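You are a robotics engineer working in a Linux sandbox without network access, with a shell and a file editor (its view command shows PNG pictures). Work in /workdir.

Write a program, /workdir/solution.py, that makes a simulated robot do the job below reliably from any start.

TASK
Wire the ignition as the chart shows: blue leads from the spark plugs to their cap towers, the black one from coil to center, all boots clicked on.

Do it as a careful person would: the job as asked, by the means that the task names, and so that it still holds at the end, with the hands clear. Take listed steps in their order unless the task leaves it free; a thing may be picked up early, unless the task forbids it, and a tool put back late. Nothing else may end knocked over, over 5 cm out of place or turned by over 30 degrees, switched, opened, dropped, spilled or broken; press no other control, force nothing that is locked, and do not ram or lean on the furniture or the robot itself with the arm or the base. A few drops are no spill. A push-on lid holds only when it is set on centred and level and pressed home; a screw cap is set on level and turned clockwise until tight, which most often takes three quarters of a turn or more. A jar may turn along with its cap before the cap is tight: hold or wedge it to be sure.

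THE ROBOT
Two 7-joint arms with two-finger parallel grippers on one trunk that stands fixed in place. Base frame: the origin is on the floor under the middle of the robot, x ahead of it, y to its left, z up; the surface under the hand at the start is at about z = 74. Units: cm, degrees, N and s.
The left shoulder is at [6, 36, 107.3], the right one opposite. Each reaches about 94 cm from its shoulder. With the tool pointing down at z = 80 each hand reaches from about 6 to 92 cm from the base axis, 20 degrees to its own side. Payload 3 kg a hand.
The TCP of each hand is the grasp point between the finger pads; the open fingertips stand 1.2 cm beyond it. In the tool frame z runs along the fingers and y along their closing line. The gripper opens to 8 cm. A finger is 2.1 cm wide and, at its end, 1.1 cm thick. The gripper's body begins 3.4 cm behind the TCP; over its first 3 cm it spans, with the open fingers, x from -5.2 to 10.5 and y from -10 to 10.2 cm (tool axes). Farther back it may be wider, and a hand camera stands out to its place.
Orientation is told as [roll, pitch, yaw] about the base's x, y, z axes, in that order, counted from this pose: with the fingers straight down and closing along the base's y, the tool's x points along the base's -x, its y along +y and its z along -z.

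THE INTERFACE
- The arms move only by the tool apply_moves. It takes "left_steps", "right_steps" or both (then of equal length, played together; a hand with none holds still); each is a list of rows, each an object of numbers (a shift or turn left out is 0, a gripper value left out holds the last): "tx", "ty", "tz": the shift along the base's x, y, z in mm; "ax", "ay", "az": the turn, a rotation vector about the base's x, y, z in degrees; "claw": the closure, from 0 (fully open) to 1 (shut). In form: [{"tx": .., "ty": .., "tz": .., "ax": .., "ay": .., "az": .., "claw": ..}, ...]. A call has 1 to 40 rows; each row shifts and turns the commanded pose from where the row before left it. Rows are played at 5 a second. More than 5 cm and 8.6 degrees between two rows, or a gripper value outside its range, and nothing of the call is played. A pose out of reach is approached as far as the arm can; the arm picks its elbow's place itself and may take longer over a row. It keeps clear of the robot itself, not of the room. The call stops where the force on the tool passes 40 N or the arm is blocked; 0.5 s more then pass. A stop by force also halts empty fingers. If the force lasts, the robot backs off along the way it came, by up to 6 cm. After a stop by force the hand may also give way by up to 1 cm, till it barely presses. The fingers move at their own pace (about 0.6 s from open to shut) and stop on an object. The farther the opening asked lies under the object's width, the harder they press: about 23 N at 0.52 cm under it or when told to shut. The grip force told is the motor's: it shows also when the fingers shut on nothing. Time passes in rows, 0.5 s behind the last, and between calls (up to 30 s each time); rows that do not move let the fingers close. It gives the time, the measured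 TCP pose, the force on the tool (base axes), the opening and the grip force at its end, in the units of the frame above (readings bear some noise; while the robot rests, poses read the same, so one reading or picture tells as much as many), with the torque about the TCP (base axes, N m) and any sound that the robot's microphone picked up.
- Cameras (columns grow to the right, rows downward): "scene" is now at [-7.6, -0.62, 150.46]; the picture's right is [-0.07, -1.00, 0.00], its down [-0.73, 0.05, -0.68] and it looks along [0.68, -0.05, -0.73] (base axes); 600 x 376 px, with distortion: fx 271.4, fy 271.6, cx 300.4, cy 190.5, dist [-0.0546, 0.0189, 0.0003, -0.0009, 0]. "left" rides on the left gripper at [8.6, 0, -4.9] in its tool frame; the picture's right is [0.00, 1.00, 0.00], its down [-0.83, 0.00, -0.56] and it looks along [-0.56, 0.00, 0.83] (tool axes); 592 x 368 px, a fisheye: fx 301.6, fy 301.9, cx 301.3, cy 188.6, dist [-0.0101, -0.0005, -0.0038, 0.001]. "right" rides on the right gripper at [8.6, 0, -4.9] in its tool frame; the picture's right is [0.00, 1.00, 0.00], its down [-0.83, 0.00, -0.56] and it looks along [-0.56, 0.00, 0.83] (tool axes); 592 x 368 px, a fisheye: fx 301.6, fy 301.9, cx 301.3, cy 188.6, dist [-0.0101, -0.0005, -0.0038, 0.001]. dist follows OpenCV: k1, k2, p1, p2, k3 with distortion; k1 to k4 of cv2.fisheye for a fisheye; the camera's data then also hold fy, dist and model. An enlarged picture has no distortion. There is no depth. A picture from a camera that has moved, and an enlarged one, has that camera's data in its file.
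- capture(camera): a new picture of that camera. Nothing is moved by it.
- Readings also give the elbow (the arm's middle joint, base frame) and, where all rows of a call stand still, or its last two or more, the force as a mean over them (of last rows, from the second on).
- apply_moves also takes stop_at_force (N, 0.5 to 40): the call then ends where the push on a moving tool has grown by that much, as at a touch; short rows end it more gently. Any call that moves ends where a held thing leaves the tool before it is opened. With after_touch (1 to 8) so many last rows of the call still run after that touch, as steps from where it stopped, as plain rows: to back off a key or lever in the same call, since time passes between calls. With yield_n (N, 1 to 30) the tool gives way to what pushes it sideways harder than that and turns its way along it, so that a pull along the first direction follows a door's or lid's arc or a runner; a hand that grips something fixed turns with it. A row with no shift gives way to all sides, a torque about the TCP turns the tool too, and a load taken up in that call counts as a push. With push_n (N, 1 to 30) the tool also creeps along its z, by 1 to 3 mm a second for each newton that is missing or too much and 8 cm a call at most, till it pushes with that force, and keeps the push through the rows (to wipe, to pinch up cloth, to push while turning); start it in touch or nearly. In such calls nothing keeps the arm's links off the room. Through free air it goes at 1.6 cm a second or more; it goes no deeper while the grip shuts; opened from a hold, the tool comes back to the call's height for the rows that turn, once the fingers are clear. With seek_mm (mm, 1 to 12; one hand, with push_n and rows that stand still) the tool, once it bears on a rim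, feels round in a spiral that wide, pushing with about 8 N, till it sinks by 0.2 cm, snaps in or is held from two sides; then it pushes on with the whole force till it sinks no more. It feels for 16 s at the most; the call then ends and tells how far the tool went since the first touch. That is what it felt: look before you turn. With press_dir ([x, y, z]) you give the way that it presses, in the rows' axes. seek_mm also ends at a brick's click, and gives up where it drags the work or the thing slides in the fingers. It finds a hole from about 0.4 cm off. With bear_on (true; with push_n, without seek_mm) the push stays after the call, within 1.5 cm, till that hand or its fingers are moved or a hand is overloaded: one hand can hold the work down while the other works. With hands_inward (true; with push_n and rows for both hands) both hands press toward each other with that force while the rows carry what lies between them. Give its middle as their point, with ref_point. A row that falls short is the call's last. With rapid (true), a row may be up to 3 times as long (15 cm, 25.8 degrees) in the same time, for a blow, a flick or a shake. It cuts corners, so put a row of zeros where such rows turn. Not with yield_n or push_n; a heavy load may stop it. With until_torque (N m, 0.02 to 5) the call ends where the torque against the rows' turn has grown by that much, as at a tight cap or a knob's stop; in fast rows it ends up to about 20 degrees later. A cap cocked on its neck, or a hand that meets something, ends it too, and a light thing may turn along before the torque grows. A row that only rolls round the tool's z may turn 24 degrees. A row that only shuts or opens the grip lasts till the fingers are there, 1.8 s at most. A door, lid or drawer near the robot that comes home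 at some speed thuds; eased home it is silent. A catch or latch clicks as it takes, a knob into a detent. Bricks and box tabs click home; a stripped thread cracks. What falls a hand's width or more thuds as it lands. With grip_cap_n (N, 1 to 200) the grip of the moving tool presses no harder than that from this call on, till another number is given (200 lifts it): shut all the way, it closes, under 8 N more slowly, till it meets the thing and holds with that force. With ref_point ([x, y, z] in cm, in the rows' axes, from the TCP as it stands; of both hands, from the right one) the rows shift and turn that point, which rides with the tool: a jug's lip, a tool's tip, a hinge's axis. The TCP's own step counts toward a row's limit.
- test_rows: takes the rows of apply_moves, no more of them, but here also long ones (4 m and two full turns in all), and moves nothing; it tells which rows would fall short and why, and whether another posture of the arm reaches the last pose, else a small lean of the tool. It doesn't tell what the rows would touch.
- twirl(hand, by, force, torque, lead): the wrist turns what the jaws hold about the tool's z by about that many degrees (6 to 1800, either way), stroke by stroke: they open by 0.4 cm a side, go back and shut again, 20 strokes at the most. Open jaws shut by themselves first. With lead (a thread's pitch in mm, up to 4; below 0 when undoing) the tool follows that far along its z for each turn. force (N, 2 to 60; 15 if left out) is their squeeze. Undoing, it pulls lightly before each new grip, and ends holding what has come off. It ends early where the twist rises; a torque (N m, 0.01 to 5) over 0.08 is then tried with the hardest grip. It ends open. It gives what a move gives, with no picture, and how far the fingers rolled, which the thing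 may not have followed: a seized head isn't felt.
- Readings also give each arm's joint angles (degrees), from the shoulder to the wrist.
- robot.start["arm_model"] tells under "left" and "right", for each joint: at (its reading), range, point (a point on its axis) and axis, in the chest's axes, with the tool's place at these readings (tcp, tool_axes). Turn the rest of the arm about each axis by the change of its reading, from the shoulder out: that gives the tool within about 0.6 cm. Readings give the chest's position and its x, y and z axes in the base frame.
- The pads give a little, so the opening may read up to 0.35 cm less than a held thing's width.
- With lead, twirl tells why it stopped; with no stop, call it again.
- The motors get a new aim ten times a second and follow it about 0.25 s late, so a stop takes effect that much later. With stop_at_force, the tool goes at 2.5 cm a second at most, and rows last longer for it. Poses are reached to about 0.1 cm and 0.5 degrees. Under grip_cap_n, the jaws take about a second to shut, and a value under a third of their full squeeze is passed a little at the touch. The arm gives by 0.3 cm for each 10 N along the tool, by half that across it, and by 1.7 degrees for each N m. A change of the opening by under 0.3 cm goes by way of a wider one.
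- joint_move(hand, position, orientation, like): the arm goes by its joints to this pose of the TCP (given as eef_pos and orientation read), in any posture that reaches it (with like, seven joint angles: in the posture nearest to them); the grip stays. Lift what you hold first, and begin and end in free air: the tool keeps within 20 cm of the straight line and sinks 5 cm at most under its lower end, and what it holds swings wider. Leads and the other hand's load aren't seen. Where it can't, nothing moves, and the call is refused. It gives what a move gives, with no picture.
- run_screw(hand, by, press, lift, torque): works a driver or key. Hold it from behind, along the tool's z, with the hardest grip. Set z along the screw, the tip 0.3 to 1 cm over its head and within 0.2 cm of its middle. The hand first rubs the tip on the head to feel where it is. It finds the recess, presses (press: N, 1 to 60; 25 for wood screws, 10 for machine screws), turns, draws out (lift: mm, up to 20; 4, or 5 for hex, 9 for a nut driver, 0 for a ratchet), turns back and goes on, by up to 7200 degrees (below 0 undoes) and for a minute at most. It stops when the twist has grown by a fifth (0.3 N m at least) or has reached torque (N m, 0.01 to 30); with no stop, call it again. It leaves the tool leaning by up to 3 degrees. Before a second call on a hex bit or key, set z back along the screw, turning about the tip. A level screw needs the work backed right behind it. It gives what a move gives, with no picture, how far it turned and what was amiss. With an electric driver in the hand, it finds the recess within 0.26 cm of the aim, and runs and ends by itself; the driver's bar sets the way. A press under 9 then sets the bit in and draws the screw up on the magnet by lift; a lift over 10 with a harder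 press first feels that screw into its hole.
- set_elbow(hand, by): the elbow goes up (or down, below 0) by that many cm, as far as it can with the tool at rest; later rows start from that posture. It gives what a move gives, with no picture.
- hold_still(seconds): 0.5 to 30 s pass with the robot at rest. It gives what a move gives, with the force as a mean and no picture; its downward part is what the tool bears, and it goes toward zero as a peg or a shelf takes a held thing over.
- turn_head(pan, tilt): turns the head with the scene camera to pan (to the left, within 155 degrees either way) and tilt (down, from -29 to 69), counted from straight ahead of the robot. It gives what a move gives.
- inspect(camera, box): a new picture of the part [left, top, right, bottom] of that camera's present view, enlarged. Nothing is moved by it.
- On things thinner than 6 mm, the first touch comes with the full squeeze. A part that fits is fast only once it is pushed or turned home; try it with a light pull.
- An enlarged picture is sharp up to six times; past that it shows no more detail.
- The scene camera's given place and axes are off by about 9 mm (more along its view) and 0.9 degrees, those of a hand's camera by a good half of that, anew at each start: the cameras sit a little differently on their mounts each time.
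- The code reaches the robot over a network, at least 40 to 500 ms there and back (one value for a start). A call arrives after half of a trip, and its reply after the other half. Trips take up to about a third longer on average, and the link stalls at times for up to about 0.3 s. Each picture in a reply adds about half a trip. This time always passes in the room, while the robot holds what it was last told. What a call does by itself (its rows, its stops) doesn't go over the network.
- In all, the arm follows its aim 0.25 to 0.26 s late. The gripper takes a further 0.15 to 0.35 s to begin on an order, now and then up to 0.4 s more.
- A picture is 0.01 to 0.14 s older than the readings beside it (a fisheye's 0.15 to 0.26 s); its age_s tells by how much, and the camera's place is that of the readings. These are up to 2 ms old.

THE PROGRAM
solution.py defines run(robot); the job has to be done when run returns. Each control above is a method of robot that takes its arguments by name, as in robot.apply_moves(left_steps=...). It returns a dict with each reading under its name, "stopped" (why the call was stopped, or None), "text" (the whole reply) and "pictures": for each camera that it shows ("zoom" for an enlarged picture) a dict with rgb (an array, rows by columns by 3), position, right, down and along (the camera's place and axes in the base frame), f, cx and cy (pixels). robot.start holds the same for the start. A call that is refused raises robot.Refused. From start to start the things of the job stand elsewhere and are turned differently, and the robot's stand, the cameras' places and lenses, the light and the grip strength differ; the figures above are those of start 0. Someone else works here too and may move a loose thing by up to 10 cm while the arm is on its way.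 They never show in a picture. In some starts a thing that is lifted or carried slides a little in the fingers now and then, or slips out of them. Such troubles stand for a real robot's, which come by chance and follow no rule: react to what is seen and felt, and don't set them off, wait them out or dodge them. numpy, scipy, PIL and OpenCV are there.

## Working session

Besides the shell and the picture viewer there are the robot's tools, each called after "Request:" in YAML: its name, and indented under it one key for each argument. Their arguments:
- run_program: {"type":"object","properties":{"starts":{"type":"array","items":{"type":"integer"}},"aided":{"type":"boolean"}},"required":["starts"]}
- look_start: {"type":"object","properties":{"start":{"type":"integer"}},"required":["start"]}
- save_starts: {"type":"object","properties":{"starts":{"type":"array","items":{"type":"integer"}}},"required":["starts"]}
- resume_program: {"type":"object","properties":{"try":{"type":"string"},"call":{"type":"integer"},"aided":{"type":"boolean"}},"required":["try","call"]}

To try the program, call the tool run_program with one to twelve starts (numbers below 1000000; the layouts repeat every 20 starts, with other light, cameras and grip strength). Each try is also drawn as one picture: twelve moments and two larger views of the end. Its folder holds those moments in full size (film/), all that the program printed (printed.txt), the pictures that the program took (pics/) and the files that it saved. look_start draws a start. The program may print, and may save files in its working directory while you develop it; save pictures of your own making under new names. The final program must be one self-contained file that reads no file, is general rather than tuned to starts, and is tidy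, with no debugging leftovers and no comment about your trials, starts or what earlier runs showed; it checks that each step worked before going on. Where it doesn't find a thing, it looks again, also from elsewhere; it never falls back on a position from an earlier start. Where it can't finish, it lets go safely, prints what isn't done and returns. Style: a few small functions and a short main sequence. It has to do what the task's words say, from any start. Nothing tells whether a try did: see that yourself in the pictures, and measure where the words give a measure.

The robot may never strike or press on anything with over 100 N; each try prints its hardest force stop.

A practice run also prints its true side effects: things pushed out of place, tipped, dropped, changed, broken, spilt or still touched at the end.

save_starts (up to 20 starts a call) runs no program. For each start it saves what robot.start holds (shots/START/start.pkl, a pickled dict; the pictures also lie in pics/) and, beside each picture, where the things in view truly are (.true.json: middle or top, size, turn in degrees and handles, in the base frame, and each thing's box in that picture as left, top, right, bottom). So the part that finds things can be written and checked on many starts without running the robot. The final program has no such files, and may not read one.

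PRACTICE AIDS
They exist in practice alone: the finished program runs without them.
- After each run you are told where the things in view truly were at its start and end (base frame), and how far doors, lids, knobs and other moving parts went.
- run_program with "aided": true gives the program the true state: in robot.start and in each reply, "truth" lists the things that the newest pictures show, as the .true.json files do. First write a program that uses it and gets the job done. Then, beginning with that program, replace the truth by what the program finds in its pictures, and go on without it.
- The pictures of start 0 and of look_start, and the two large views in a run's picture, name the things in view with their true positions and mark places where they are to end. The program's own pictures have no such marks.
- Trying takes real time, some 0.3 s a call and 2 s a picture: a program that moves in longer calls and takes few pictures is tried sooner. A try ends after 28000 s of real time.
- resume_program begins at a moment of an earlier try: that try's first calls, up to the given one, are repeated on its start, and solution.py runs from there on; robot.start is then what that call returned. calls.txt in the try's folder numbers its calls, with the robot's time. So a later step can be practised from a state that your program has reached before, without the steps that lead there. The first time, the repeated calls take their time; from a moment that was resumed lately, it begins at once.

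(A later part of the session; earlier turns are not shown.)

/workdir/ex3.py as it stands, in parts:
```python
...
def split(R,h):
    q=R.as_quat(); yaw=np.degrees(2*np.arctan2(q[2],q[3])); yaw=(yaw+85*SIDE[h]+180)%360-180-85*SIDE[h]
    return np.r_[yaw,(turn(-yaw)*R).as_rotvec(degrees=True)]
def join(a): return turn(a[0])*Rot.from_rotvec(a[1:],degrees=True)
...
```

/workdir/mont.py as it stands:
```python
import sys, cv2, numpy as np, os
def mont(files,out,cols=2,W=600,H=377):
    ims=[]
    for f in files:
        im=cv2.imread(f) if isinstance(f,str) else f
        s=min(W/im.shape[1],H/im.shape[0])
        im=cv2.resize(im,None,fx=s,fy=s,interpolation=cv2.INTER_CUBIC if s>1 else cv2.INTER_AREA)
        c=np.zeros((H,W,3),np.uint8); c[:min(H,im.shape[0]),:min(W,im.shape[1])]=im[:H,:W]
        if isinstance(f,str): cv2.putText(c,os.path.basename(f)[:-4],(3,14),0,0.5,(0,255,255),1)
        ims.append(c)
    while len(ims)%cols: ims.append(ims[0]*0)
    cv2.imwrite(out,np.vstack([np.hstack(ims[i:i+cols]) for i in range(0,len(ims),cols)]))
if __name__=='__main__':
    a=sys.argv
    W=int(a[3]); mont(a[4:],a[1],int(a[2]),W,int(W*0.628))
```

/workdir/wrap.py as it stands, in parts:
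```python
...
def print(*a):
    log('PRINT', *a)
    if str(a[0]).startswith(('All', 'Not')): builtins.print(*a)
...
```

Request:
run_program:
  starts: [0,1,2,3,4,5,6,8,9,10]
  aided: true

```text
start 0: the program ran to its end; ended at 1283 s after 876 calls; force stops 0; side effects: none; picture: runs/020_start0/film.png
truly, at the start (base frame, cm): blue spark lead middle [64.0, 16.5, 75.6]; blue lead boot middle [80.4, 16.5, 76.3], turned -180.0 degrees; blue lead boot middle [47.6, 16.5, 76.3], turned 0.0 degrees; blue spark lead middle [64.0, 21.3, 75.6]; blue lead boot middle [80.4, 21.3, 76.3], turned -180.0 degrees; blue lead boot middle [47.6, 21.3, 76.3], turned 0.0 degrees; blue spark lead middle [64.0, 26.1, 75.6]; blue lead boot middle [80.4, 26.1, 76.3], turned -180.0 degrees; blue lead boot middle [47.6, 26.1, 76.3], turned 0.0 degrees; blue spark lead middle [64.0, 30.9, 75.6]; blue lead boot middle [80.4, 30.9, 76.3], turned -180.0 degrees; blue lead boot middle [47.6, 30.9, 76.3], turned 0.0 degrees; blue spark lead middle [64.0, -33.8, 75.6]; blue lead boot middle [80.4, -33.8, 76.3], turned -180.0 degrees; blue lead boot middle [47.6, -33.8, 76.3], turned 0.0 degrees; blue spark lead middle [64.0, -38.6, 75.6]
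truly, at the end (base frame, cm): blue spark lead middle [67.0, 4.0, 83.6]; blue lead boot middle [73.8, -1.9, 87.2], turned 101.0 degrees; blue lead boot middle [56.1, -2.5, 82.0], turned 21.0 degrees; blue spark lead middle [69.9, -16.1, 85.0]; blue lead boot middle [73.9, -8.1, 87.1], turned -79.0 degrees; blue lead boot middle [56.1, -16.4, 82.0], turned 8.0 degrees; blue spark lead middle [63.5, -0.9, 83.9]; blue lead boot middle [69.3, 0.6, 87.1], turned 104.0 degrees; blue lead boot middle [56.0, -11.6, 82.0], turned 26.0 degrees; blue spark lead middle [63.4, -8.8, 84.5]; blue lead boot middle [56.0, 1.7, 82.0], turned -22.0 degrees; blue lead boot middle [69.3, -10.6, 87.1], turned -104.0 degrees; blue spark lead middle [78.0, 9.3, 74.6]; blue lead boot middle [64.3, 12.3, 75.5], turned 4.0 degrees; blue lead boot middle [82.2, -3.0, 74.9], turned 77.0 degrees; blue spark lead middle [65.3, 7.4, 83.8]
Not done: lead 4, coil lead

start 1: the program ran to its end; ended at 746 s after 454 calls; force stops 0; side effects: none; picture: runs/020_start1/film.png
truly, at the start (base frame, cm): blue spark lead middle [64.0, 16.5, 75.6]; blue lead boot middle [80.4, 16.5, 76.3], turned 180.0 degrees; blue lead boot middle [47.6, 16.5, 76.3], turned 0.0 degrees; blue spark lead middle [64.0, 21.3, 75.6]; blue lead boot middle [80.4, 21.3, 76.3], turned 180.0 degrees; blue lead boot middle [47.6, 21.3, 76.3], turned 0.0 degrees; blue spark lead middle [64.0, 26.1, 75.6]; blue lead boot middle [80.4, 26.1, 76.3], turned 180.0 degrees; blue lead boot middle [47.6, 26.1, 76.3], turned 0.0 degrees; blue spark lead middle [64.0, 30.9, 75.6]; blue lead boot middle [80.4, 30.9, 76.3], turned 180.0 degrees; blue lead boot middle [47.6, 30.9, 76.3], turned 0.0 degrees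; blue spark lead middle [64.0, -33.8, 75.6]; blue lead boot middle [80.4, -33.8, 76.3], turned 180.0 degrees; blue lead boot middle [47.6, -33.8, 76.3], turned 0.0 degrees; blue spark lead middle [64.0, -38.6, 75.6]
truly, at the end (base frame, cm): blue spark lead middle [67.2, 3.6, 84.2]; blue lead boot middle [73.8, -1.9, 87.1], turned 97.0 degrees; blue lead boot middle [56.1, -2.5, 81.9], turned 20.0 degrees; blue spark lead middle [68.9, -16.5, 85.3]; blue lead boot middle [56.1, -16.4, 81.9], turned 10.0 degrees; blue lead boot middle [73.9, -8.0, 87.2], turned -81.0 degrees; blue spark lead middle [63.3, -1.1, 84.3]; blue lead boot middle [69.3, 0.6, 87.1], turned 106.0 degrees; blue lead boot middle [56.0, -11.6, 82.0], turned 27.0 degrees; blue spark lead middle [64.0, 30.9, 75.6]; blue lead boot middle [80.4, 30.9, 76.3], turned 180.0 degrees; blue lead boot middle [47.6, 30.9, 76.3], turned 0.0 degrees; blue spark lead middle [63.9, -32.9, 75.5]; blue lead boot middle [80.2, -33.9, 76.3], turned 176.0 degrees; blue lead boot middle [47.5, -32.8, 76.5], turned 0.0 degrees; blue spark lead middle [49.5, -10.5, 75.0]
Not done: lead 2, lead 1, lead 4, coil lead

start 2: the program ran to its end; ended at 2719 s after 1309 calls; force stops 0; side effects: none; picture: runs/020_start2/film.png
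truly, at the start (base frame, cm): blue spark lead middle [64.0, 16.5, 75.6]; blue lead boot middle [80.4, 16.5, 76.3], turned 180.0 degrees; blue lead boot middle [47.6, 16.5, 76.3], turned 0.0 degrees; blue spark lead middle [64.0, 21.3, 75.6]; blue lead boot middle [80.4, 21.3, 76.3], turned 180.0 degrees; blue lead boot middle [47.6, 21.3, 76.3], turned 0.0 degrees; blue spark lead middle [64.0, 26.1, 75.6]; blue lead boot middle [80.4, 26.1, 76.3], turned 180.0 degrees; blue lead boot middle [47.6, 26.1, 76.3], turned 0.0 degrees; blue spark lead middle [64.0, 30.9, 75.6]; blue lead boot middle [80.4, 30.9, 76.3], turned 180.0 degrees; blue lead boot middle [47.6, 30.9, 76.3], turned 0.0 degrees; blue spark lead middle [64.0, -33.8, 75.6]; blue lead boot middle [80.4, -33.8, 76.3], turned 180.0 degrees; blue lead boot middle [47.6, -33.8, 76.3], turned 0.0 degrees; blue spark lead middle [64.0, -38.6, 75.6]
truly, at the end (base frame, cm): blue spark lead middle [62.5, -8.9, 85.2]; blue lead boot middle [56.0, -7.5, 82.0], turned -22.0 degrees; blue lead boot middle [65.0, -8.1, 87.2], turned -106.0 degrees; blue spark lead middle [67.9, 2.8, 86.2]; blue lead boot middle [73.8, -1.9, 87.2], turned 93.0 degrees; blue lead boot middle [56.0, -2.5, 82.0], turned 22.0 degrees; blue spark lead middle [61.4, 5.1, 84.4]; blue lead boot middle [56.1, 6.7, 81.9], turned 23.0 degrees; blue lead boot middle [65.0, -1.9, 87.1], turned 107.0 degrees; blue spark lead middle [63.8, -8.6, 84.7]; blue lead boot middle [56.0, 1.6, 82.0], turned -30.0 degrees; blue lead boot middle [69.3, -10.6, 87.1], turned -105.0 degrees; blue spark lead middle [69.1, -15.3, 82.1]; blue lead boot middle [73.9, -8.1, 87.1], turned -82.0 degrees; blue lead boot middle [56.1, -16.4, 81.9], turned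 8.0 degrees; blue spark lead middle [63.4, -0.6, 83.8]
All seven leads are clicked on.

start 3: the program ran to its end; ended at 1888 s after 911 calls; force stops 0; side effects: none; picture: runs/020_start3/film.png
truly, at the start (base frame, cm): blue spark lead middle [64.0, 16.5, 75.6]; blue lead boot middle [80.4, 16.5, 76.3], turned 180.0 degrees; blue lead boot middle [47.6, 16.5, 76.3], turned 0.0 degrees; blue spark lead middle [64.0, 21.3, 75.6]; blue lead boot middle [80.4, 21.3, 76.3], turned 180.0 degrees; blue lead boot middle [47.6, 21.3, 76.3], turned 0.0 degrees; blue spark lead middle [64.0, 26.1, 75.6]; blue lead boot middle [80.4, 26.1, 76.3], turned 180.0 degrees; blue lead boot middle [47.6, 26.1, 76.3], turned 0.0 degrees; blue spark lead middle [64.0, 30.9, 75.6]; blue lead boot middle [80.4, 30.9, 76.3], turned 180.0 degrees; blue lead boot middle [47.6, 30.9, 76.3], turned 0.0 degrees; blue spark lead middle [64.0, -33.8, 75.6]; blue lead boot middle [80.4, -33.8, 76.3], turned 180.0 degrees; blue lead boot middle [47.6, -33.8, 76.3], turned 0.0 degrees; blue spark lead middle [64.0, -38.6, 75.6]
truly, at the end (base frame, cm): blue spark lead middle [61.9, 6.7, 86.4]; blue lead boot middle [56.1, 6.7, 81.9], turned 20.0 degrees; blue lead boot middle [65.0, -1.9, 87.1], turned 106.0 degrees; blue spark lead middle [67.2, 3.4, 84.1]; blue lead boot middle [73.8, -1.9, 87.2], turned 97.0 degrees; blue lead boot middle [56.1, -2.5, 81.9], turned 20.0 degrees; blue spark lead middle [68.8, -16.8, 85.2]; blue lead boot middle [56.1, -16.4, 81.9], turned 9.0 degrees; blue lead boot middle [73.9, -8.1, 87.1], turned -79.0 degrees; blue spark lead middle [63.2, -13.9, 84.5]; blue lead boot middle [65.0, -8.1, 87.1], turned -104.0 degrees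; blue lead boot middle [56.0, -7.5, 82.0], turned -22.0 degrees; blue spark lead middle [64.0, -7.7, 84.4]; blue lead boot middle [69.3, -10.6, 87.1], turned -104.0 degrees; blue lead boot middle [56.0, 1.7, 82.0], turned -12.0 degrees; blue spark lead middle [63.4, -0.9, 84.0]
All seven leads are clicked on.

start 4: the program ran to its end; ended at 1588 s after 761 calls; force stops 0; side effects: none; picture: runs/020_start4/film.png
truly, at the start (base frame, cm): blue spark lead middle [64.0, 16.5, 75.6]; blue lead boot middle [80.4, 16.5, 76.3], turned 180.0 degrees; blue lead boot middle [47.6, 16.5, 76.3], turned 0.0 degrees; blue spark lead middle [64.0, 21.3, 75.6]; blue lead boot middle [80.4, 21.3, 76.3], turned 180.0 degrees; blue lead boot middle [47.6, 21.3, 76.3], turned 0.0 degrees; blue spark lead middle [64.0, 26.1, 75.6]; blue lead boot middle [80.4, 26.1, 76.3], turned 180.0 degrees; blue lead boot middle [47.6, 26.1, 76.3], turned 0.0 degrees; blue spark lead middle [64.0, 30.9, 75.6]; blue lead boot middle [80.4, 30.9, 76.3], turned 180.0 degrees; blue lead boot middle [47.6, 30.9, 76.3], turned 0.0 degrees; blue spark lead middle [64.0, -33.8, 75.6]; blue lead boot middle [80.4, -33.8, 76.3], turned 180.0 degrees; blue lead boot middle [47.6, -33.8, 76.3], turned 0.0 degrees; blue spark lead middle [64.0, -38.6, 75.6]
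truly, at the end (base frame, cm): blue spark lead middle [67.2, 0.8, 85.3]; blue lead boot middle [73.8, -1.9, 87.1], turned 98.0 degrees; blue lead boot middle [56.0, -2.5, 82.0], turned 17.0 degrees; blue spark lead middle [69.3, -15.4, 82.2]; blue lead boot middle [73.9, -8.1, 87.1], turned -80.0 degrees; blue lead boot middle [56.1, -16.5, 81.9], turned 7.0 degrees; blue spark lead middle [64.0, -11.6, 85.8]; blue lead boot middle [56.0, -7.6, 82.0], turned -25.0 degrees; blue lead boot middle [65.0, -8.0, 87.2], turned -106.0 degrees; blue spark lead middle [65.3, 7.8, 84.7]; blue lead boot middle [65.0, -1.9, 87.1], turned 104.0 degrees; blue lead boot middle [56.1, 6.7, 81.9], turned 21.0 degrees; blue spark lead middle [63.5, -1.6, 84.2]; blue lead boot middle [56.1, -11.6, 81.9], turned 28.0 degrees; blue lead boot middle [69.3, 0.6, 87.1], turned 106.0 degrees; blue spark lead middle [63.3, -8.4, 84.7]
Not done: coil lead

start 5: the program ran to its end; ended at 1483 s after 826 calls; force stops 0; side effects: none; picture: runs/020_start5/film.png
truly, at the start (base frame, cm): blue spark lead middle [64.0, 16.5, 75.6]; blue lead boot middle [80.4, 16.5, 76.3], turned 180.0 degrees; blue lead boot middle [47.6, 16.5, 76.3], turned 0.0 degrees; blue spark lead middle [64.0, 21.3, 75.6]; blue lead boot middle [80.4, 21.3, 76.3], turned 180.0 degrees; blue lead boot middle [47.6, 21.3, 76.3], turned 0.0 degrees; blue spark lead middle [64.0, 26.1, 75.6]; blue lead boot middle [80.4, 26.1, 76.3], turned 180.0 degrees; blue lead boot middle [47.6, 26.1, 76.3], turned 0.0 degrees; blue spark lead middle [64.0, 30.9, 75.6]; blue lead boot middle [80.4, 30.9, 76.3], turned 180.0 degrees; blue lead boot middle [47.6, 30.9, 76.3], turned 0.0 degrees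; blue spark lead middle [64.0, -33.8, 75.6]; blue lead boot middle [80.4, -33.8, 76.3], turned 180.0 degrees; blue lead boot middle [47.6, -33.8, 76.3], turned 0.0 degrees; blue spark lead middle [64.0, -38.6, 75.6]
truly, at the end (base frame, cm): blue spark lead middle [67.1, 0.8, 85.2]; blue lead boot middle [56.0, -2.5, 82.0], turned 18.0 degrees; blue lead boot middle [73.8, -1.9, 87.1], turned 98.0 degrees; blue spark lead middle [68.9, -17.2, 85.1]; blue lead boot middle [56.1, -16.5, 82.0], turned 5.0 degrees; blue lead boot middle [73.9, -8.1, 87.1], turned -80.0 degrees; blue spark lead middle [64.8, -7.9, 85.2]; blue lead boot middle [69.3, -10.6, 87.1], turned -105.0 degrees; blue lead boot middle [56.0, 1.7, 82.0], turned -24.0 degrees; blue spark lead middle [62.1, -13.6, 85.0]; blue lead boot middle [56.0, -7.5, 82.0], turned -20.0 degrees; blue lead boot middle [65.0, -8.1, 87.1], turned -105.0 degrees; blue spark lead middle [63.3, -1.3, 84.3]; blue lead boot middle [56.0, -11.6, 82.0], turned 26.0 degrees; blue lead boot middle [69.3, 0.6, 87.1], turned 105.0 degrees; blue spark lead middle [65.2, 7.5, 83.7]
All seven leads are clicked on.

start 6: the program ran to its end; ended at 1052 s after 577 calls; force stops 0; side effects: none; picture: runs/020_start6/film.png
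truly, at the start (base frame, cm): blue spark lead middle [64.0, 16.5, 75.6]; blue lead boot middle [80.4, 16.5, 76.3], turned -180.0 degrees; blue lead boot middle [47.6, 16.5, 76.3], turned 0.0 degrees; blue spark lead middle [64.0, 21.3, 75.6]; blue lead boot middle [80.4, 21.3, 76.3], turned -180.0 degrees; blue lead boot middle [47.6, 21.3, 76.3], turned 0.0 degrees; blue spark lead middle [64.0, 26.1, 75.6]; blue lead boot middle [80.4, 26.1, 76.3], turned -180.0 degrees; blue lead boot middle [47.6, 26.1, 76.3], turned 0.0 degrees; blue spark lead middle [64.0, 30.9, 75.6]; blue lead boot middle [80.4, 30.9, 76.3], turned -180.0 degrees; blue lead boot middle [47.6, 30.9, 76.3], turned 0.0 degrees; blue spark lead middle [64.0, -33.8, 75.6]; blue lead boot middle [80.4, -33.8, 76.3], turned -180.0 degrees; blue lead boot middle [47.6, -33.8, 76.3], turned 0.0 degrees; blue spark lead middle [64.0, -38.6, 75.6]
truly, at the end (base frame, cm): blue spark lead middle [63.4, 10.9, 75.3]; blue lead boot middle [79.3, 13.9, 75.4], turned -152.0 degrees; blue lead boot middle [47.1, 12.2, 75.2], turned -16.0 degrees; blue spark lead middle [67.2, 3.4, 84.4]; blue lead boot middle [73.8, -1.9, 87.2], turned 97.0 degrees; blue lead boot middle [56.1, -2.5, 81.9], turned 17.0 degrees; blue spark lead middle [65.8, 39.7, 75.7]; blue lead boot middle [79.3, 43.2, 75.3], turned -162.0 degrees; blue lead boot middle [58.6, 41.1, 75.9], turned 99.0 degrees; blue spark lead middle [74.8, 6.9, 75.3]; blue lead boot middle [87.1, 11.5, 74.9], turned -121.0 degrees; blue lead boot middle [62.5, 15.0, 75.2], turned -54.0 degrees; blue spark lead middle [69.0, -17.1, 84.7]; blue lead boot middle [73.9, -8.1, 87.1], turned -80.0 degrees; blue lead boot middle [56.1, -16.4, 81.9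], turned 8.0 degrees; blue spark lead middle [63.3, -0.8, 84.2]
Not done: lead 2, lead 1, lead 4, coil lead

start 8: the program ran to its end; ended at 1624 s after 745 calls; force stops 0; side effects: none; picture: runs/020_start8/film.png
truly, at the start (base frame, cm): blue spark lead middle [64.0, 16.5, 75.6]; blue lead boot middle [80.4, 16.5, 76.3], turned 180.0 degrees; blue lead boot middle [47.6, 16.5, 76.3], turned 0.0 degrees; blue spark lead middle [64.0, 21.3, 75.6]; blue lead boot middle [80.4, 21.3, 76.3], turned 180.0 degrees; blue lead boot middle [47.6, 21.3, 76.3], turned 0.0 degrees; blue spark lead middle [64.0, 26.1, 75.6]; blue lead boot middle [80.4, 26.1, 76.3], turned 180.0 degrees; blue lead boot middle [47.6, 26.1, 76.3], turned 0.0 degrees; blue spark lead middle [64.0, 30.9, 75.6]; blue lead boot middle [80.4, 30.9, 76.3], turned 180.0 degrees; blue lead boot middle [47.6, 30.9, 76.3], turned 0.0 degrees; blue spark lead middle [64.0, -33.8, 75.6]; blue lead boot middle [80.4, -33.8, 76.3], turned 180.0 degrees; blue lead boot middle [47.6, -33.8, 76.3], turned 0.0 degrees; blue spark lead middle [64.0, -38.6, 75.6]
truly, at the end (base frame, cm): blue spark lead middle [50.6, 37.6, 74.3]; blue lead boot middle [36.4, 34.0, 69.7], turned 21.0 degrees; blue lead boot middle [66.0, 42.7, 74.9], turned -159.0 degrees; blue spark lead middle [77.0, 42.7, 78.2]; blue lead boot middle [62.9, 43.4, 76.5], turned -4.0 degrees; blue lead boot middle [77.6, 42.1, 75.7], turned -2.0 degrees; blue spark lead middle [64.5, 29.2, 74.6]; blue lead boot middle [80.8, 28.4, 75.5], turned 168.0 degrees; blue lead boot middle [47.7, 28.2, 75.5], turned -12.0 degrees; blue spark lead middle [66.3, 0.9, 86.0]; blue lead boot middle [56.0, -2.5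, 82.0], turned 23.0 degrees; blue lead boot middle [73.7, -1.9, 87.1], turned 105.0 degrees; blue spark lead middle [69.0, -17.0, 84.6]; blue lead boot middle [73.9, -8.1, 87.1], turned -80.0 degrees; blue lead boot middle [56.1, -16.4, 81.9], turned 9.0 degrees; blue spark lead middle [64.0, -38.6, 75.6]
Not done: lead 5, lead 2, lead 1, lead 4, coil lead

start 9: the program ran to its end; ended at 2134 s after 1121 calls; force stops 4, the hardest at 58 N; side effects: none; picture: runs/020_start9/film.png
truly, at the start (base frame, cm): blue spark lead middle [64.0, 16.5, 75.6]; blue lead boot middle [80.4, 16.5, 76.3], turned 180.0 degrees; blue lead boot middle [47.6, 16.5, 76.3], turned 0.0 degrees; blue spark lead middle [64.0, 21.3, 75.6]; blue lead boot middle [80.4, 21.3, 76.3], turned 180.0 degrees; blue lead boot middle [47.6, 21.3, 76.3], turned 0.0 degrees; blue spark lead middle [64.0, 26.1, 75.6]; blue lead boot middle [80.4, 26.1, 76.3], turned 180.0 degrees; blue lead boot middle [47.6, 26.1, 76.3], turned 0.0 degrees; blue spark lead middle [64.0, 30.9, 75.6]; blue lead boot middle [80.4, 30.9, 76.3], turned 180.0 degrees; blue lead boot middle [47.6, 30.9, 76.3], turned 0.0 degrees; blue spark lead middle [64.0, -33.8, 75.6]; blue lead boot middle [80.4, -33.8, 76.3], turned 180.0 degrees; blue lead boot middle [47.6, -33.8, 76.3], turned 0.0 degrees; blue spark lead middle [64.0, -38.6, 75.6]
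truly, at the end (base frame, cm): blue spark lead middle [65.3, -1.3, 86.6]; blue lead boot middle [73.5, -2.0, 87.1], turned 120.0 degrees; blue lead boot middle [56.1, -2.8, 82.2], turned -1.0 degrees; blue spark lead middle [62.5, -6.9, 86.0]; blue lead boot middle [65.0, -8.1, 87.1], turned -106.0 degrees; blue lead boot middle [56.0, -7.5, 82.0], turned -19.0 degrees; blue spark lead middle [63.6, -4.0, 85.6]; blue lead boot middle [69.1, 0.4, 87.1], turned 136.0 degrees; blue lead boot middle [56.1, -11.7, 82.0], turned 26.0 degrees; blue spark lead middle [65.5, 7.8, 85.6]; blue lead boot middle [65.1, -1.9, 87.2], turned 95.0 degrees; blue lead boot middle [56.1, 6.7, 81.9], turned 20.0 degrees; blue spark lead middle [68.9, -17.2, 84.6]; blue lead boot middle [73.9, -8.1, 87.2], turned -83.0 degrees; blue lead boot middle [56.1, -16.4, 81.9], turned 8.0 degrees; blue spark lead middle [63.2, -8.8, 84.7]
All seven leads are clicked on.

start 10: the program ran to its end; ended at 1808 s after 1035 calls; force stops 8, the hardest at 47 N; side effects: none; picture: runs/020_start10/film.png
truly, at the start (base frame, cm): blue spark lead middle [64.0, 16.5, 75.6]; blue lead boot middle [80.4, 16.5, 76.3], turned -180.0 degrees; blue lead boot middle [47.6, 16.5, 76.3], turned 0.0 degrees; blue spark lead middle [64.0, 21.3, 75.6]; blue lead boot middle [80.4, 21.3, 76.3], turned -180.0 degrees; blue lead boot middle [47.6, 21.3, 76.3], turned 0.0 degrees; blue spark lead middle [64.0, 26.1, 75.6]; blue lead boot middle [80.4, 26.1, 76.3], turned -180.0 degrees; blue lead boot middle [47.6, 26.1, 76.3], turned 0.0 degrees; blue spark lead middle [64.0, 30.9, 75.6]; blue lead boot middle [80.4, 30.9, 76.3], turned -180.0 degrees; blue lead boot middle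 [47.6, 30.9, 76.3], turned 0.0 degrees; blue spark lead middle [64.0, -33.8, 75.6]; blue lead boot middle [80.4, -33.8, 76.3], turned -180.0 degrees; blue lead boot middle [47.6, -33.8, 76.3], turned 0.0 degrees; blue spark lead middle [64.0, -38.6, 75.6]
truly, at the end (base frame, cm): blue spark lead middle [69.5, -15.5, 82.6]; blue lead boot middle [56.1, -16.4, 81.9], turned 8.0 degrees; blue lead boot middle [73.9, -8.1, 87.1], turned -80.0 degrees; blue spark lead middle [67.5, 3.4, 84.1]; blue lead boot middle [73.8, -1.9, 87.1], turned 96.0 degrees; blue lead boot middle [56.1, -2.5, 82.0], turned 19.0 degrees; blue spark lead middle [63.5, -0.9, 83.9]; blue lead boot middle [69.3, 0.6, 87.1], turned 104.0 degrees; blue lead boot middle [56.0, -11.6, 82.0], turned 28.0 degrees; blue spark lead middle [63.4, -9.0, 84.4]; blue lead boot middle [56.0, 1.7, 82.0], turned -21.0 degrees; blue lead boot middle [69.3, -10.7, 87.1], turned -105.0 degrees; blue spark lead middle [64.0, 7.0, 82.2]; blue lead boot middle [56.1, 6.7, 82.0], turned 21.0 degrees; blue lead boot middle [65.0, -1.9, 87.1], turned 105.0 degrees; blue spark lead middle [64.4, -52.4, 81.4]
Not done: lead 4, coil lead
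```

```bash
cd /workdir; cat > ev.py <<'E'
import sys,re,glob,itertools
short={'the left hand lost its boot':'lostL','the right hand lost its boot':'lostR','there is no room to take that boot':'room','needs a better grip':'regrip','what lies there':'noboot','not where it was':'moved','hangs twisted':'twist','free boot is not':'nofree','no loose':'noloose','lies in the open':'nocable','missed the cable':'misscable','force on the tool changed':'guard','fell short':'short'}
for d in sorted(glob.glob('runs/%s_start*'%sys.argv[1]),key=lambda d:int(d.split('start')[1])):
    o=[];n=''
    for l in open(d+'/out.txt'):
        if l[0]=='#':
            n=l.split()[0]
            if 'lay_out' in l and 'park<lay_out' in l and (not o or not o[-1].startswith('LAY')): o.append('LAY'+n)
        if l.startswith('LEAD'): o.append('|| '+l.split()[2][:2])
        if l.startswith('FAULT'): o.append('F:'+''.join(l.split()[1:2]+[l.split()[3]]))
        if l.startswith('PRINT'): o.append(next((v for k,v in short.items() if k in l),'"'+l[6:70].strip()+'"')+n)
        if 'Traceback' in l: o.append('CRASH')
    r=[]
    for k,g in itertools.groupby(o,key=lambda t:t.split('#')[0]):
        g=list(g); r.append(g[0]+('x%d'%len(g) if len(g)>1 else ''))
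    print(d.split('start')[1]+':',' '.join(r))
E
python3 ev.py 020
```

```text
0: || 3 F:fit15 lostL#97 || 6 F:lift14 lostL#162 regrip#196 || 5 F:fit28 lostR#297 lostL#310 || 2 F:lift5 lostR#390 || 1 F:spread6 "lead 1: practice drop"#483 regrip#503 || 4 noloose#571x3 nocable#619 noloose#636x2 nocable#667 noloose#684x2 nocable#715 noloose#732x2 nocable#763 noloose#780x2 nocable#811 noloose#828x2 nocable#859 noloose#876 "Stopped: lead 4 cannot be fitted"#876 "Not done: lead 4, coil lead"#876
1: || 3 F:lift12 lostL#80 || 6 F:fit27 lostL#191 || 5 F:lift6 lostR#264 moved#277x2 guard#318 || 2 guard#394 F:spread4 lostR#429 short#433x19 "Not done: lead 2, lead 1, lead 4, coil lead"#454
2: || 3 F:lift25 lostL#80 moved#93 || 6 F:lift28 lostR#176 room#184 regrip#220 || 5 F:lift24 lostL#290 noboot#298 room#309 guard#334 noboot#342x2 guard#378 room#386 || 2 F:lift10 lostL#469 moved#482x2 LAY#526 nofree#547 lostR#566 || 1 noboot#616 room#627 noboot#638 nocable#658 guard#673 noboot#681 nocable#701 room#706 moved#739 regrip#763 F:fit23 lostR#806 || 4 room#869x3 LAY#919 regrip#952 F:fit24 lostL#995 lostR#1008 regrip#1042 "lead 4: the boot does not click on"#1100 || le F:lift13 lostR#1171 regrip#1205 twist#1233 nofree#1243 "All seven leads are clicked on."#1309
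3: || 3 F:lift14 lostL#80 room#88 noboot#99 guard#124 noboot#132 || 6 F:lift10 lostR#215 || 5 guard#291 F:lift12 lostR#313 || 2 F:fit29 "lead 2: practice drop"#424 guard#434x2 || 1 F:lift30 lostL#532 room#540 noboot#551 LAY#579 || 4 room#644x3 LAY#694 regrip#726 F:fit214 lostL#769 || le F:lift10 lostR#846 "All seven leads are clicked on."#908
4: || 3 F:lift19 lostL#80 regrip#113 || 6 F:lift20 lostL#183 regrip#216 || 5 F:lift19 lostR#286x2 || 2 F:lift29 lostL#386 noboot#394 || 1 F:fit116 lostR#497 || 4 room#548x3 LAY#598 F:lift5 lostL#619 regrip#652 || le F:spread6 lostR#735 short#739x20 "Not done: coil lead"#761
5: || 3 F:lift19 lostL#80 regrip#114 || 6 F:fit23 lostL#215 || 5 F:fit17 lostL#308 short#310 lostR#314 short#351 || 2 F:lift15 lostL#418 regrip#456 || 1 F:lift25 lostR#526 room#534 regrip#570x2 || 4 F:spread7 lostR#677 || le F:fit14 lostL#778 "All seven leads are clicked on."#823
6: || 3 F:lift12 lostL#80 room#88 || 6 F:lift12 lostR#171 || 5 F:lift27 lostL#251 noboot#259 room#270 guard#296 noboot#304 guard#325x2 noboot#355 || 2 guard#434 noboot#442 moved#458 guard#483 room#491 F:lift17 lostL#516 LAY#541 short#560x15 "Not done: lead 2, lead 1, lead 4, coil lead"#577
8: || 3 F:lift25 lostL#80 noboot#88 room#99 guard#124 noboot#132x2 guard#168 noboot#176x2 LAY#215 noboot#222x3 guard#269 noboot#277 || 6 F:lift11 lostR#360 || 5 noboot#426x2 moved#453 guard#478 noboot#486 moved#502 guard#527 noboot#535 room#546 guard#571 noboot#579x2 misscable#614 noboot#622 moved#638 guard#663 room#671 F:lift22 lostL#696 LAY#721 room#728 noboot#739 "Stopped: lead 5 cannot be fitted"#739 "Not done: lead 5, lead 2, lead 1, lead 4, coil lead"#745
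9: || 3 F:lift8 lostL#80 || 6 lostL#158 F:fit23 lostL#211 || 5 F:lift15 lostL#284 guard#302 room#310 guard#335 noboot#343 regrip#379 || 2 F:lift16 lostL#449 || 1 "lead 1: stopped in row 3 (left hand): the force on the tool pass"#527 nofree#530x3 LAY#558 F:fit17 lostR#599 || 4 "lead 4: stopped in row 3 (left hand): the force on the tool pass"#661 nofree#664x3 LAY#692 room#699x2 "lead 4: stopped in row 3 (left hand): the force on the tool pass"#733 nofree#736x3 LAY#764 room#771 regrip#807 F:fit14 lostL#839 nofree#845x3 LAY#873 regrip#909 || le F:lift20 lostR#980 room#988 regrip#1024 moved#1040 regrip#1060 "All seven leads are clicked on."#1121
10: || 3 F:lift29 lostL#80 room#88 moved#104 guard#129 room#137 noboot#148 guard#173 || 6 F:lift10 lostL#253 regrip#290 || 5 F:lift9 lostR#360 || 2 guard#436 F:lift3 lostL#458 room#466 guard#489 room#497x2 guard#533x2 || 1 guard#627 room#635x2 guard#669x2 room#695 LAY#723 F:lift11 lostR#744 || 4 F:lift3 lostR#828 moved#841 "lead 4: stopped in row 4 (right hand): the force on the tool pas"#864 "lead 4: stopped in row 3 (right hand): the force on the tool pas"#865x2 "lead 4: stopped in row 2 (right hand): the force on the tool pas"#867 "lead 4: stopped in row 3 (right hand): the force on the tool pas"#868 "lead 4: stopped in row 2 (right hand): the force on the tool pas"#869x3 lostR#872 moved#885 room#896 moved#912 guard#937 room#945x2 LAY#984 nofree#1005x3 LAY#1030 "Stopped: lead 4 cannot be fitted"#1032 "Not done: lead 4, coil lead"#1035
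```

```bash
cd /workdir && sh() { awk -v a=$2 -v b=$3 '/^#/{n=substr($1,2)+0} /^   (FIT|CABLES)/{n=$2+0} n>=a&&n<=b' runs/020_start$1/out.txt | sed -E 's/np.float64//g; s/<park_empty//; s/<lay_out/<LO/; s/[\(\)]//g' | cut -c1-${4:-210}; echo; }; sh 1 427 435 330; sh 4 735 740 330; sh 6 536 562 250| tail -9; sh 8 120 124 250; sh 3 121 124 250; sh 6 293 296 250; sh 9 520 531 300
```

```text
#427 713.0 spread<catch 'l', [58.57, -17.34, 104.2], [1, -61, -90], [0, 0, 0], 1.71 'r', [58.75, -34.8, 120.04], [0, -7, 90], [-1, 1, 0], 4.39
#428 714.2 spread<catch 'r', [58.74, -34.83, 120.05], [0, -7, 90], [0, 0, 1], 4.39
#429 715.5 spread<catch 'r', [58.74, -34.83, 120.05], [0, -7, 90], [1, -1, 0], 0.0
PRINT lead 2: the right hand lost its boot
#430 716.7 release<park 'r', [58.74, -34.83, 120.05], [0, -7, 90], [-1, 0, -1], 2.72
#431 719.5 park 'r', [52.21, -34.05, 104.94], [0, 0, 0], [0, -1, 0], 2.72
#432 720.4 park 'r', [52.0, -34.03, 105.0], [0, 0, 0], [0, -1, 0], 2.72
#433 725.4 hang<catch 'l', [55.02, -19.71, 110.59], [0, -7, -90], [3, 7, 0], 1.71 left hand out of reach, approached as far as the arm can: row 11 row 11: the arm would meet the other arm; short by 1.9 cm and 0.0 degrees
PRINT lead 2: a hand fell short of its aim
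#434 726.1 hang<catch 'l', [54.97, -19.67, 110.59], [0, -7, -90], [4, 5, 0], 1.71 left hand out of reach, approached as far as the arm can: row 1 row 1: the arm would meet the other arm; short by 1.5 cm and 0.0 degrees
PRINT lead 2: a hand fell short of its aim
#435 726.9 hang<catch 'l', [54.97, -19.67, 110.59], [0, -7, -90], [3, 5, 0], 1.71 left hand out of reach, approached as far as the arm can: row 1 row 1: the arm would meet the other arm; short by 1.6 cm and 0.0 degrees
PRINT lead 2: a hand fell short of its aim

#735 1543.8 spread<catch 'r', [58.83, -31.87, 110.97], [0, -7, 90], [0, 0, 0], 0.0
PRINT coil lead: the right hand lost its boot
#736 1545.3 release<park 'r', [58.83, -31.87, 110.97], [0, -7, 90], [1, 0, 0], 2.71
#737 1548.5 park 'r', [52.27, -33.96, 104.86], [0, 0, 0], [1, 0, 0], 2.71
#738 1550.0 park 'r', [52.02, -34.03, 105.02], [0, 0, 0], [0, 1, 1], 2.71
#739 1555.7 hang<catch 'l', [54.83, -19.26, 110.98], [0, -7, -88], [0, 0, -2], 1.72 left hand out of reach, approached as far as the arm can: row 12 row 12: the arm would meet the other arm; short by 1.2 cm and 0.0 degrees
PRINT coil lead: a hand fell short of its aim
#740 1556.8 hang<catch 'l', [54.84, -19.26, 111.03], [0, -7, -88], [0, -1, -2], 1.72 left hand out of reach, approached as far as the arm can: row 1 row 1: the arm would meet the other arm; short by 1.6 cm and 0.0 degrees
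PRINT coil lead: a hand fell short of its aim

#558 1027.7 seize<pick 'l', [70.47, 20.82, 75.48], [0, 0, -30], [1, -1, 0], 2.68
#559 1029.2 seize<pick 'l', [70.47, 20.82, 75.5], [0, 0, -30], [0, -1, -1], 0.93
#560 1033.4 hang<catch 'l', [78.57, 14.59, 110.41], [0, 2, -30], [0, 0, 0], 0.93 left hand out of reach, approached as far as the arm can: row 17 row 17: the arm is stretched; short by 2.2 cm and 0.0 degrees
PRINT lead 2: a hand fell short of its aim
#561 1034.3 hang<catch 'l', [78.46, 14.61, 110.85], [0, 2, -30], [0, 0, -1], 0.93 left hand out of reach, approached as far as the arm can: row 1 row 1: the arm is stretched; short by 1.2 cm and 0.0 degrees
PRINT lead 2: a hand fell short of its aim
#562 1035.2 hang<catch 'l', [78.23, 14.67, 111.49], [0, 2, -30], [0, 0, 0], 0.93 left hand out of reach, approached as far as the arm can: row 1 row 1: the arm is stretched; short by 0.8 cm and 0.0 degrees
PRINT lead 2: a hand fell short of its aim

#120 214.4 release<pick_cable<LO 'l', [51.95, 34.0, 104.97], [0, 0, 0], [0, 1, 0], 5.6
#121 221.2 pick_cable<LO 'l', [64.74, 26.31, 81.53], [0, 0, 180], [0, -1, 1], 5.6
#122 224.5 pick_cable<LO 'l', [64.74, 26.36, 75.33], [0, 0, 180], [1, 0, 0], 5.6
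#123 226.8 pick_cable<LO 'l', [64.74, 26.36, 75.34], [0, 0, 180], [0, 0, -1], 0.61
#124 231.1 pick_cable<LO 'l', [64.76, 26.4, 82.56], [0, 0, 180], [1, -1, -4], 0.61
PRINT lead 3: stopped in row 9 left hand: the force on the tool changed by as much as was asked; the commanded pose now lies on the row's line, as far along as the tool got

#121 201.2 pick_cable<LO 'l', [62.38, 21.48, 81.52], [0, 0, -178], [1, 0, 0], 5.56
#122 204.6 pick_cable<LO 'l', [62.17, 21.53, 75.45], [0, 0, -178], [0, 0, -1], 5.56
#123 206.6 pick_cable<LO 'l', [62.17, 21.53, 75.41], [0, 0, -178], [1, 0, 0], 0.62
#124 210.8 pick_cable<LO 'l', [62.16, 21.55, 82.43], [0, 0, -178], [-3, 1, -4], 0.62
PRINT lead 3: stopped in row 8 left hand: the force on the tool changed by as much as was asked; the commanded pose now lies on the row's line, as far along as the tool got

#293 504.6 pick_cable<LO 'l', [60.87, 26.38, 75.47], [0, 0, 72], [0, 0, 0], 5.6
#294 506.4 pick_cable<LO 'l', [60.88, 26.38, 75.43], [0, 0, 72], [-1, 0, 0], 0.59
#295 511.1 pick_cable<LO 'l', [60.69, 26.35, 85.2], [0, 0, 72], [0, 0, -1], 0.59
#296 517.4 lay_out 'l', [58.78, 32.81, 95.71], [1, 0, 42], [4, -2, -8], 0.59
PRINT lead 5: stopped in row 14 left hand: the force on the tool changed by as much as was asked; the commanded pose now lies on the row's line, as far along as the tool got

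#520 872.1 seize<pick 'l', [47.44, 17.36, 79.43], [0, 0, -56], [0, 1, 1], 2.7
   FIT 523 seize<pick left score 0.61 [46.24 19.02 75.36] [ 93.   1. -56.] vs guess [ 0.09  0.03 -0.01] [-0.4 -0.3 -1.5] ERR [-0.    0.   -0.03] true yaw -55.0 tilt 95 2.7s
#524 875.7 seize<pick 'l', [47.45, 17.22, 78.16], [0, 0, -56], [1, 0, 0], 2.7
#525 877.6 seize<pick 'l', [47.44, 17.15, 75.79], [0, 0, -56], [0, 0, 0], 2.7
#526 883.4 seize<pick 'l', [47.09, 16.9, 75.81], [0, 0, -56], [-10, -7, 2], 1.45
#527 884.4 hang<catch 'l', [47.07, 16.91, 75.84], [0, 0, -56], [-1, 2, 8], 1.44 stopped in row 3 left hand: the force on the tool passed its limit at 58 N the readings are from after the stop; the commanded pose is now the measured one
PRINT lead 1: stopped in row 3 left hand: the force on the tool passed its limit at 58 N the readings are from after the stop; the commanded pose is now the measured one
#528 891.6 hang<catch 'l', [54.12, 23.74, 134.42], [0, -1, 4], [0, 0, 0], 1.44
#529 892.8 release<catch 'r', [51.97, -34.02, 105.03], [0, 0, 0], [-2, -1, 0], 5.61
#530 898.8 catch 'r', [63.75, 15.17, 104.1], [-180, -79, -90], [0, -1, 0], 5.61
```

```bash
cd /workdir && sh() { awk -v a=$2 -v b=$3 '/^#/{n=substr($1,2)+0} /^   (FIT|CABLES)/{n=$2+0} n>=a&&n<=b' runs/020_start$1/out.txt | sed -E 's/np.float64//g; s/<park_empty//; s/<lay_out/<LO/; s/[\(\)]//g' | grep -v "park" | cut -c1-${4:-210}; echo; }; sh 9 531 540 200; sh 9 657 661 170; sh 9 729 733 170;  sh 10 856 865 170; ls runs/020_start{8,10,3,6,2}/cab_* | sed 's/runs.020_start//' | tr '\n' ' '; python3 mont.py m.jpg 4 420 runs/020_start9/fit_{523,533,657,729}.jpg runs/020_start8/cab_1[01]?.jpg runs/020_start10/cab_1[12]?.jpg
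```

```text
   FIT 533 untwist<catch right score 0.00 [ 63.69  29.37 106.35] [ 60. -86. -90.] vs guess [-0.  0. -5.] [-120.    0.    0.]  4.2s
PRINT lead 1: the free boot is not to be seen
#537 911.6 hang<catch 'l', [54.21, 23.8, 134.47], [0, -1, 4], [0, -1, 1], 1.44
#538 912.4 release<catch 'r', [52.0, -34.01, 104.99], [0, 0, 0], [0, 0, 0], 5.61
#539 918.6 catch 'r', [63.59, 15.16, 104.25], [178, -79, -88], [0, 0, 1], 5.61

   FIT 657 seize<pick left score 0.62 [46.13 19.13 75.32] [106.   5. -54.] vs guess [-0.    0.07  0.01] [2.  0.2 1.4] ERR [-0.04  0.01 -0.03] true yaw -54.0 tilt 108 2.0s
#658 1164.1 seize<pick 'l', [47.52, 17.4, 78.17], [0, 0, -54], [0, 0, 0], 2.71
#659 1166.0 seize<pick 'l', [47.43, 17.34, 75.8], [0, 0, -54], [1, 0, 0], 2.72
#660 1171.8 seize<pick 'l', [47.03, 16.96, 75.85], [-1, 0, -54], [-10, -6, 3], 1.46
#661 1172.8 hang<catch 'l', [46.98, 16.98, 75.85], [0, -1, -54], [0, 0, 0], 2.85 stopped in row 3 left hand: the force on the tool passed its limit at 43 N the readings a
PRINT lead 4: stopped in row 3 left hand: the force on the tool passed its limit at 43 N the readings are from after the stop; the commanded pose is now the measured one

   FIT 729 seize<pick left score 0.62 [45.7  18.96 75.45] [112.   7. -45.] vs guess [-0.01  0.13  0.  ] [ 1.8  0.4 -1.5] ERR [ 0.04 -0.09  0.  ] true yaw -45.0 tilt 113 1
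#730 1340.4 seize<pick 'l', [47.3, 17.42, 78.23], [0, 0, -45], [-1, -1, 0], 2.75
#731 1342.5 seize<pick 'l', [47.39, 17.38, 75.79], [0, 0, -45], [-1, 1, 1], 2.75
#732 1348.2 seize<pick 'l', [46.93, 16.98, 75.81], [0, 0, -45], [-8, -11, 1], 1.45
#733 1349.2 hang<catch 'l', [46.92, 17.03, 75.84], [0, -2, -45], [0, 1, 1], 2.81 stopped in row 3 left hand: the force on the tool passed its limit at 43 N the readings a
PRINT lead 4: stopped in row 3 left hand: the force on the tool passed its limit at 43 N the readings are from after the stop; the commanded pose is now the measured one

#856 1437.7 pick 'r', [48.28, -39.16, 89.06], [0, 0, -41], [1, 0, 1], 2.72
#857 1439.1 seize<pick 'r', [48.27, -39.17, 79.22], [0, 0, -41], [0, -1, 1], 2.72
   FIT 860 seize<pick right score 0.43 [ 46.77 -37.98  75.33] [ 93.  42. -58.] vs guess [ 0.14 -0.02  0.14] [ 25.  -12.6  -5.9]  2.0s
#861 1443.7 seize<pick 'r', [47.56, -39.11, 78.36], [0, 0, -58], [0, 0, 0], 2.72
#862 1445.7 seize<pick 'r', [47.67, -39.31, 75.82], [0, 0, -58], [0, 0, 0], 2.72
#863 1447.1 seize<pick 'r', [47.52, -39.46, 75.93], [0, 0, -58], [-5, -4, 2], 0.9
#864 1448.4 hang<catch 'r', [47.38, -39.23, 76.38], [0, -18, -58], [1, 0, 0], 0.9 stopped in row 4 right hand: the force on the tool passed its limit at 40 N the readings
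PRINT lead 4: stopped in row 4 right hand: the force on the tool passed its limit at 40 N the readings are from after the stop; the commanded pose is now the measured one
#865 1449.6 hang<catch 'r', [47.28, -39.04, 76.61], [-1, -27, -58], [0, 0, 0], 0.9 stopped in row 3 right hand: the force on the tool passed its limit at 43 N the reading
PRINT lead 4: stopped in row 3 right hand: the force on the tool passed its limit at 43 N the readings are from after the stop; the commanded pose is now the measured one

10/cab_114.jpg 10/cab_121.jpg 10/cab_158.jpg 10/cab_165.jpg 10/cab_476.jpg 10/cab_483.jpg 10/cab_518.jpg 10/cab_525.jpg 10/cab_656.jpg 10/cab_663.jpg 10/cab_705.jpg 10/cab_712.jpg 10/cab_922.jpg 10/cab_929.jpg 10/cab_966.jpg 10/cab_973.jpg 2/cab_319.jpg 2/cab_326.jpg 2/cab_363.jpg 2/cab_370.jpg 2/cab_508.jpg 2/cab_515.jpg 2/cab_648.jpg 2/cab_655.jpg 2/cab_691.jpg 2/cab_698.jpg 2/cab_901.jpg 2/cab_908.jpg 3/cab_109.jpg 3/cab_116.jpg 3/cab_561.jpg 3/cab_568.jpg 3/cab_676.jpg 3/cab_683.jpg 6/cab_280.jpg 6/cab_287.jpg 6/cab_332.jpg 6/cab_339.jpg 6/cab_468.jpg 6/cab_475.jpg 6/cab_523.jpg 6/cab_530.jpg 8/cab_109.jpg 8/cab_116.jpg 8/cab_153.jpg 8/cab_160.jpg 8/cab_197.jpg 8/cab_204.jpg 8/cab_254.jpg 8/cab_261.jpg 8/cab_463.jpg 8/cab_470.jpg 8/cab_512.jpg 8/cab_519.jpg 8/cab_556.jpg 8/cab_563.jpg 8/cab_600.jpg 8/cab_607.jpg 8/cab_648.jpg 8/cab_655.jpg 8/cab_703.jpg 8/cab_710.jpg 
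```

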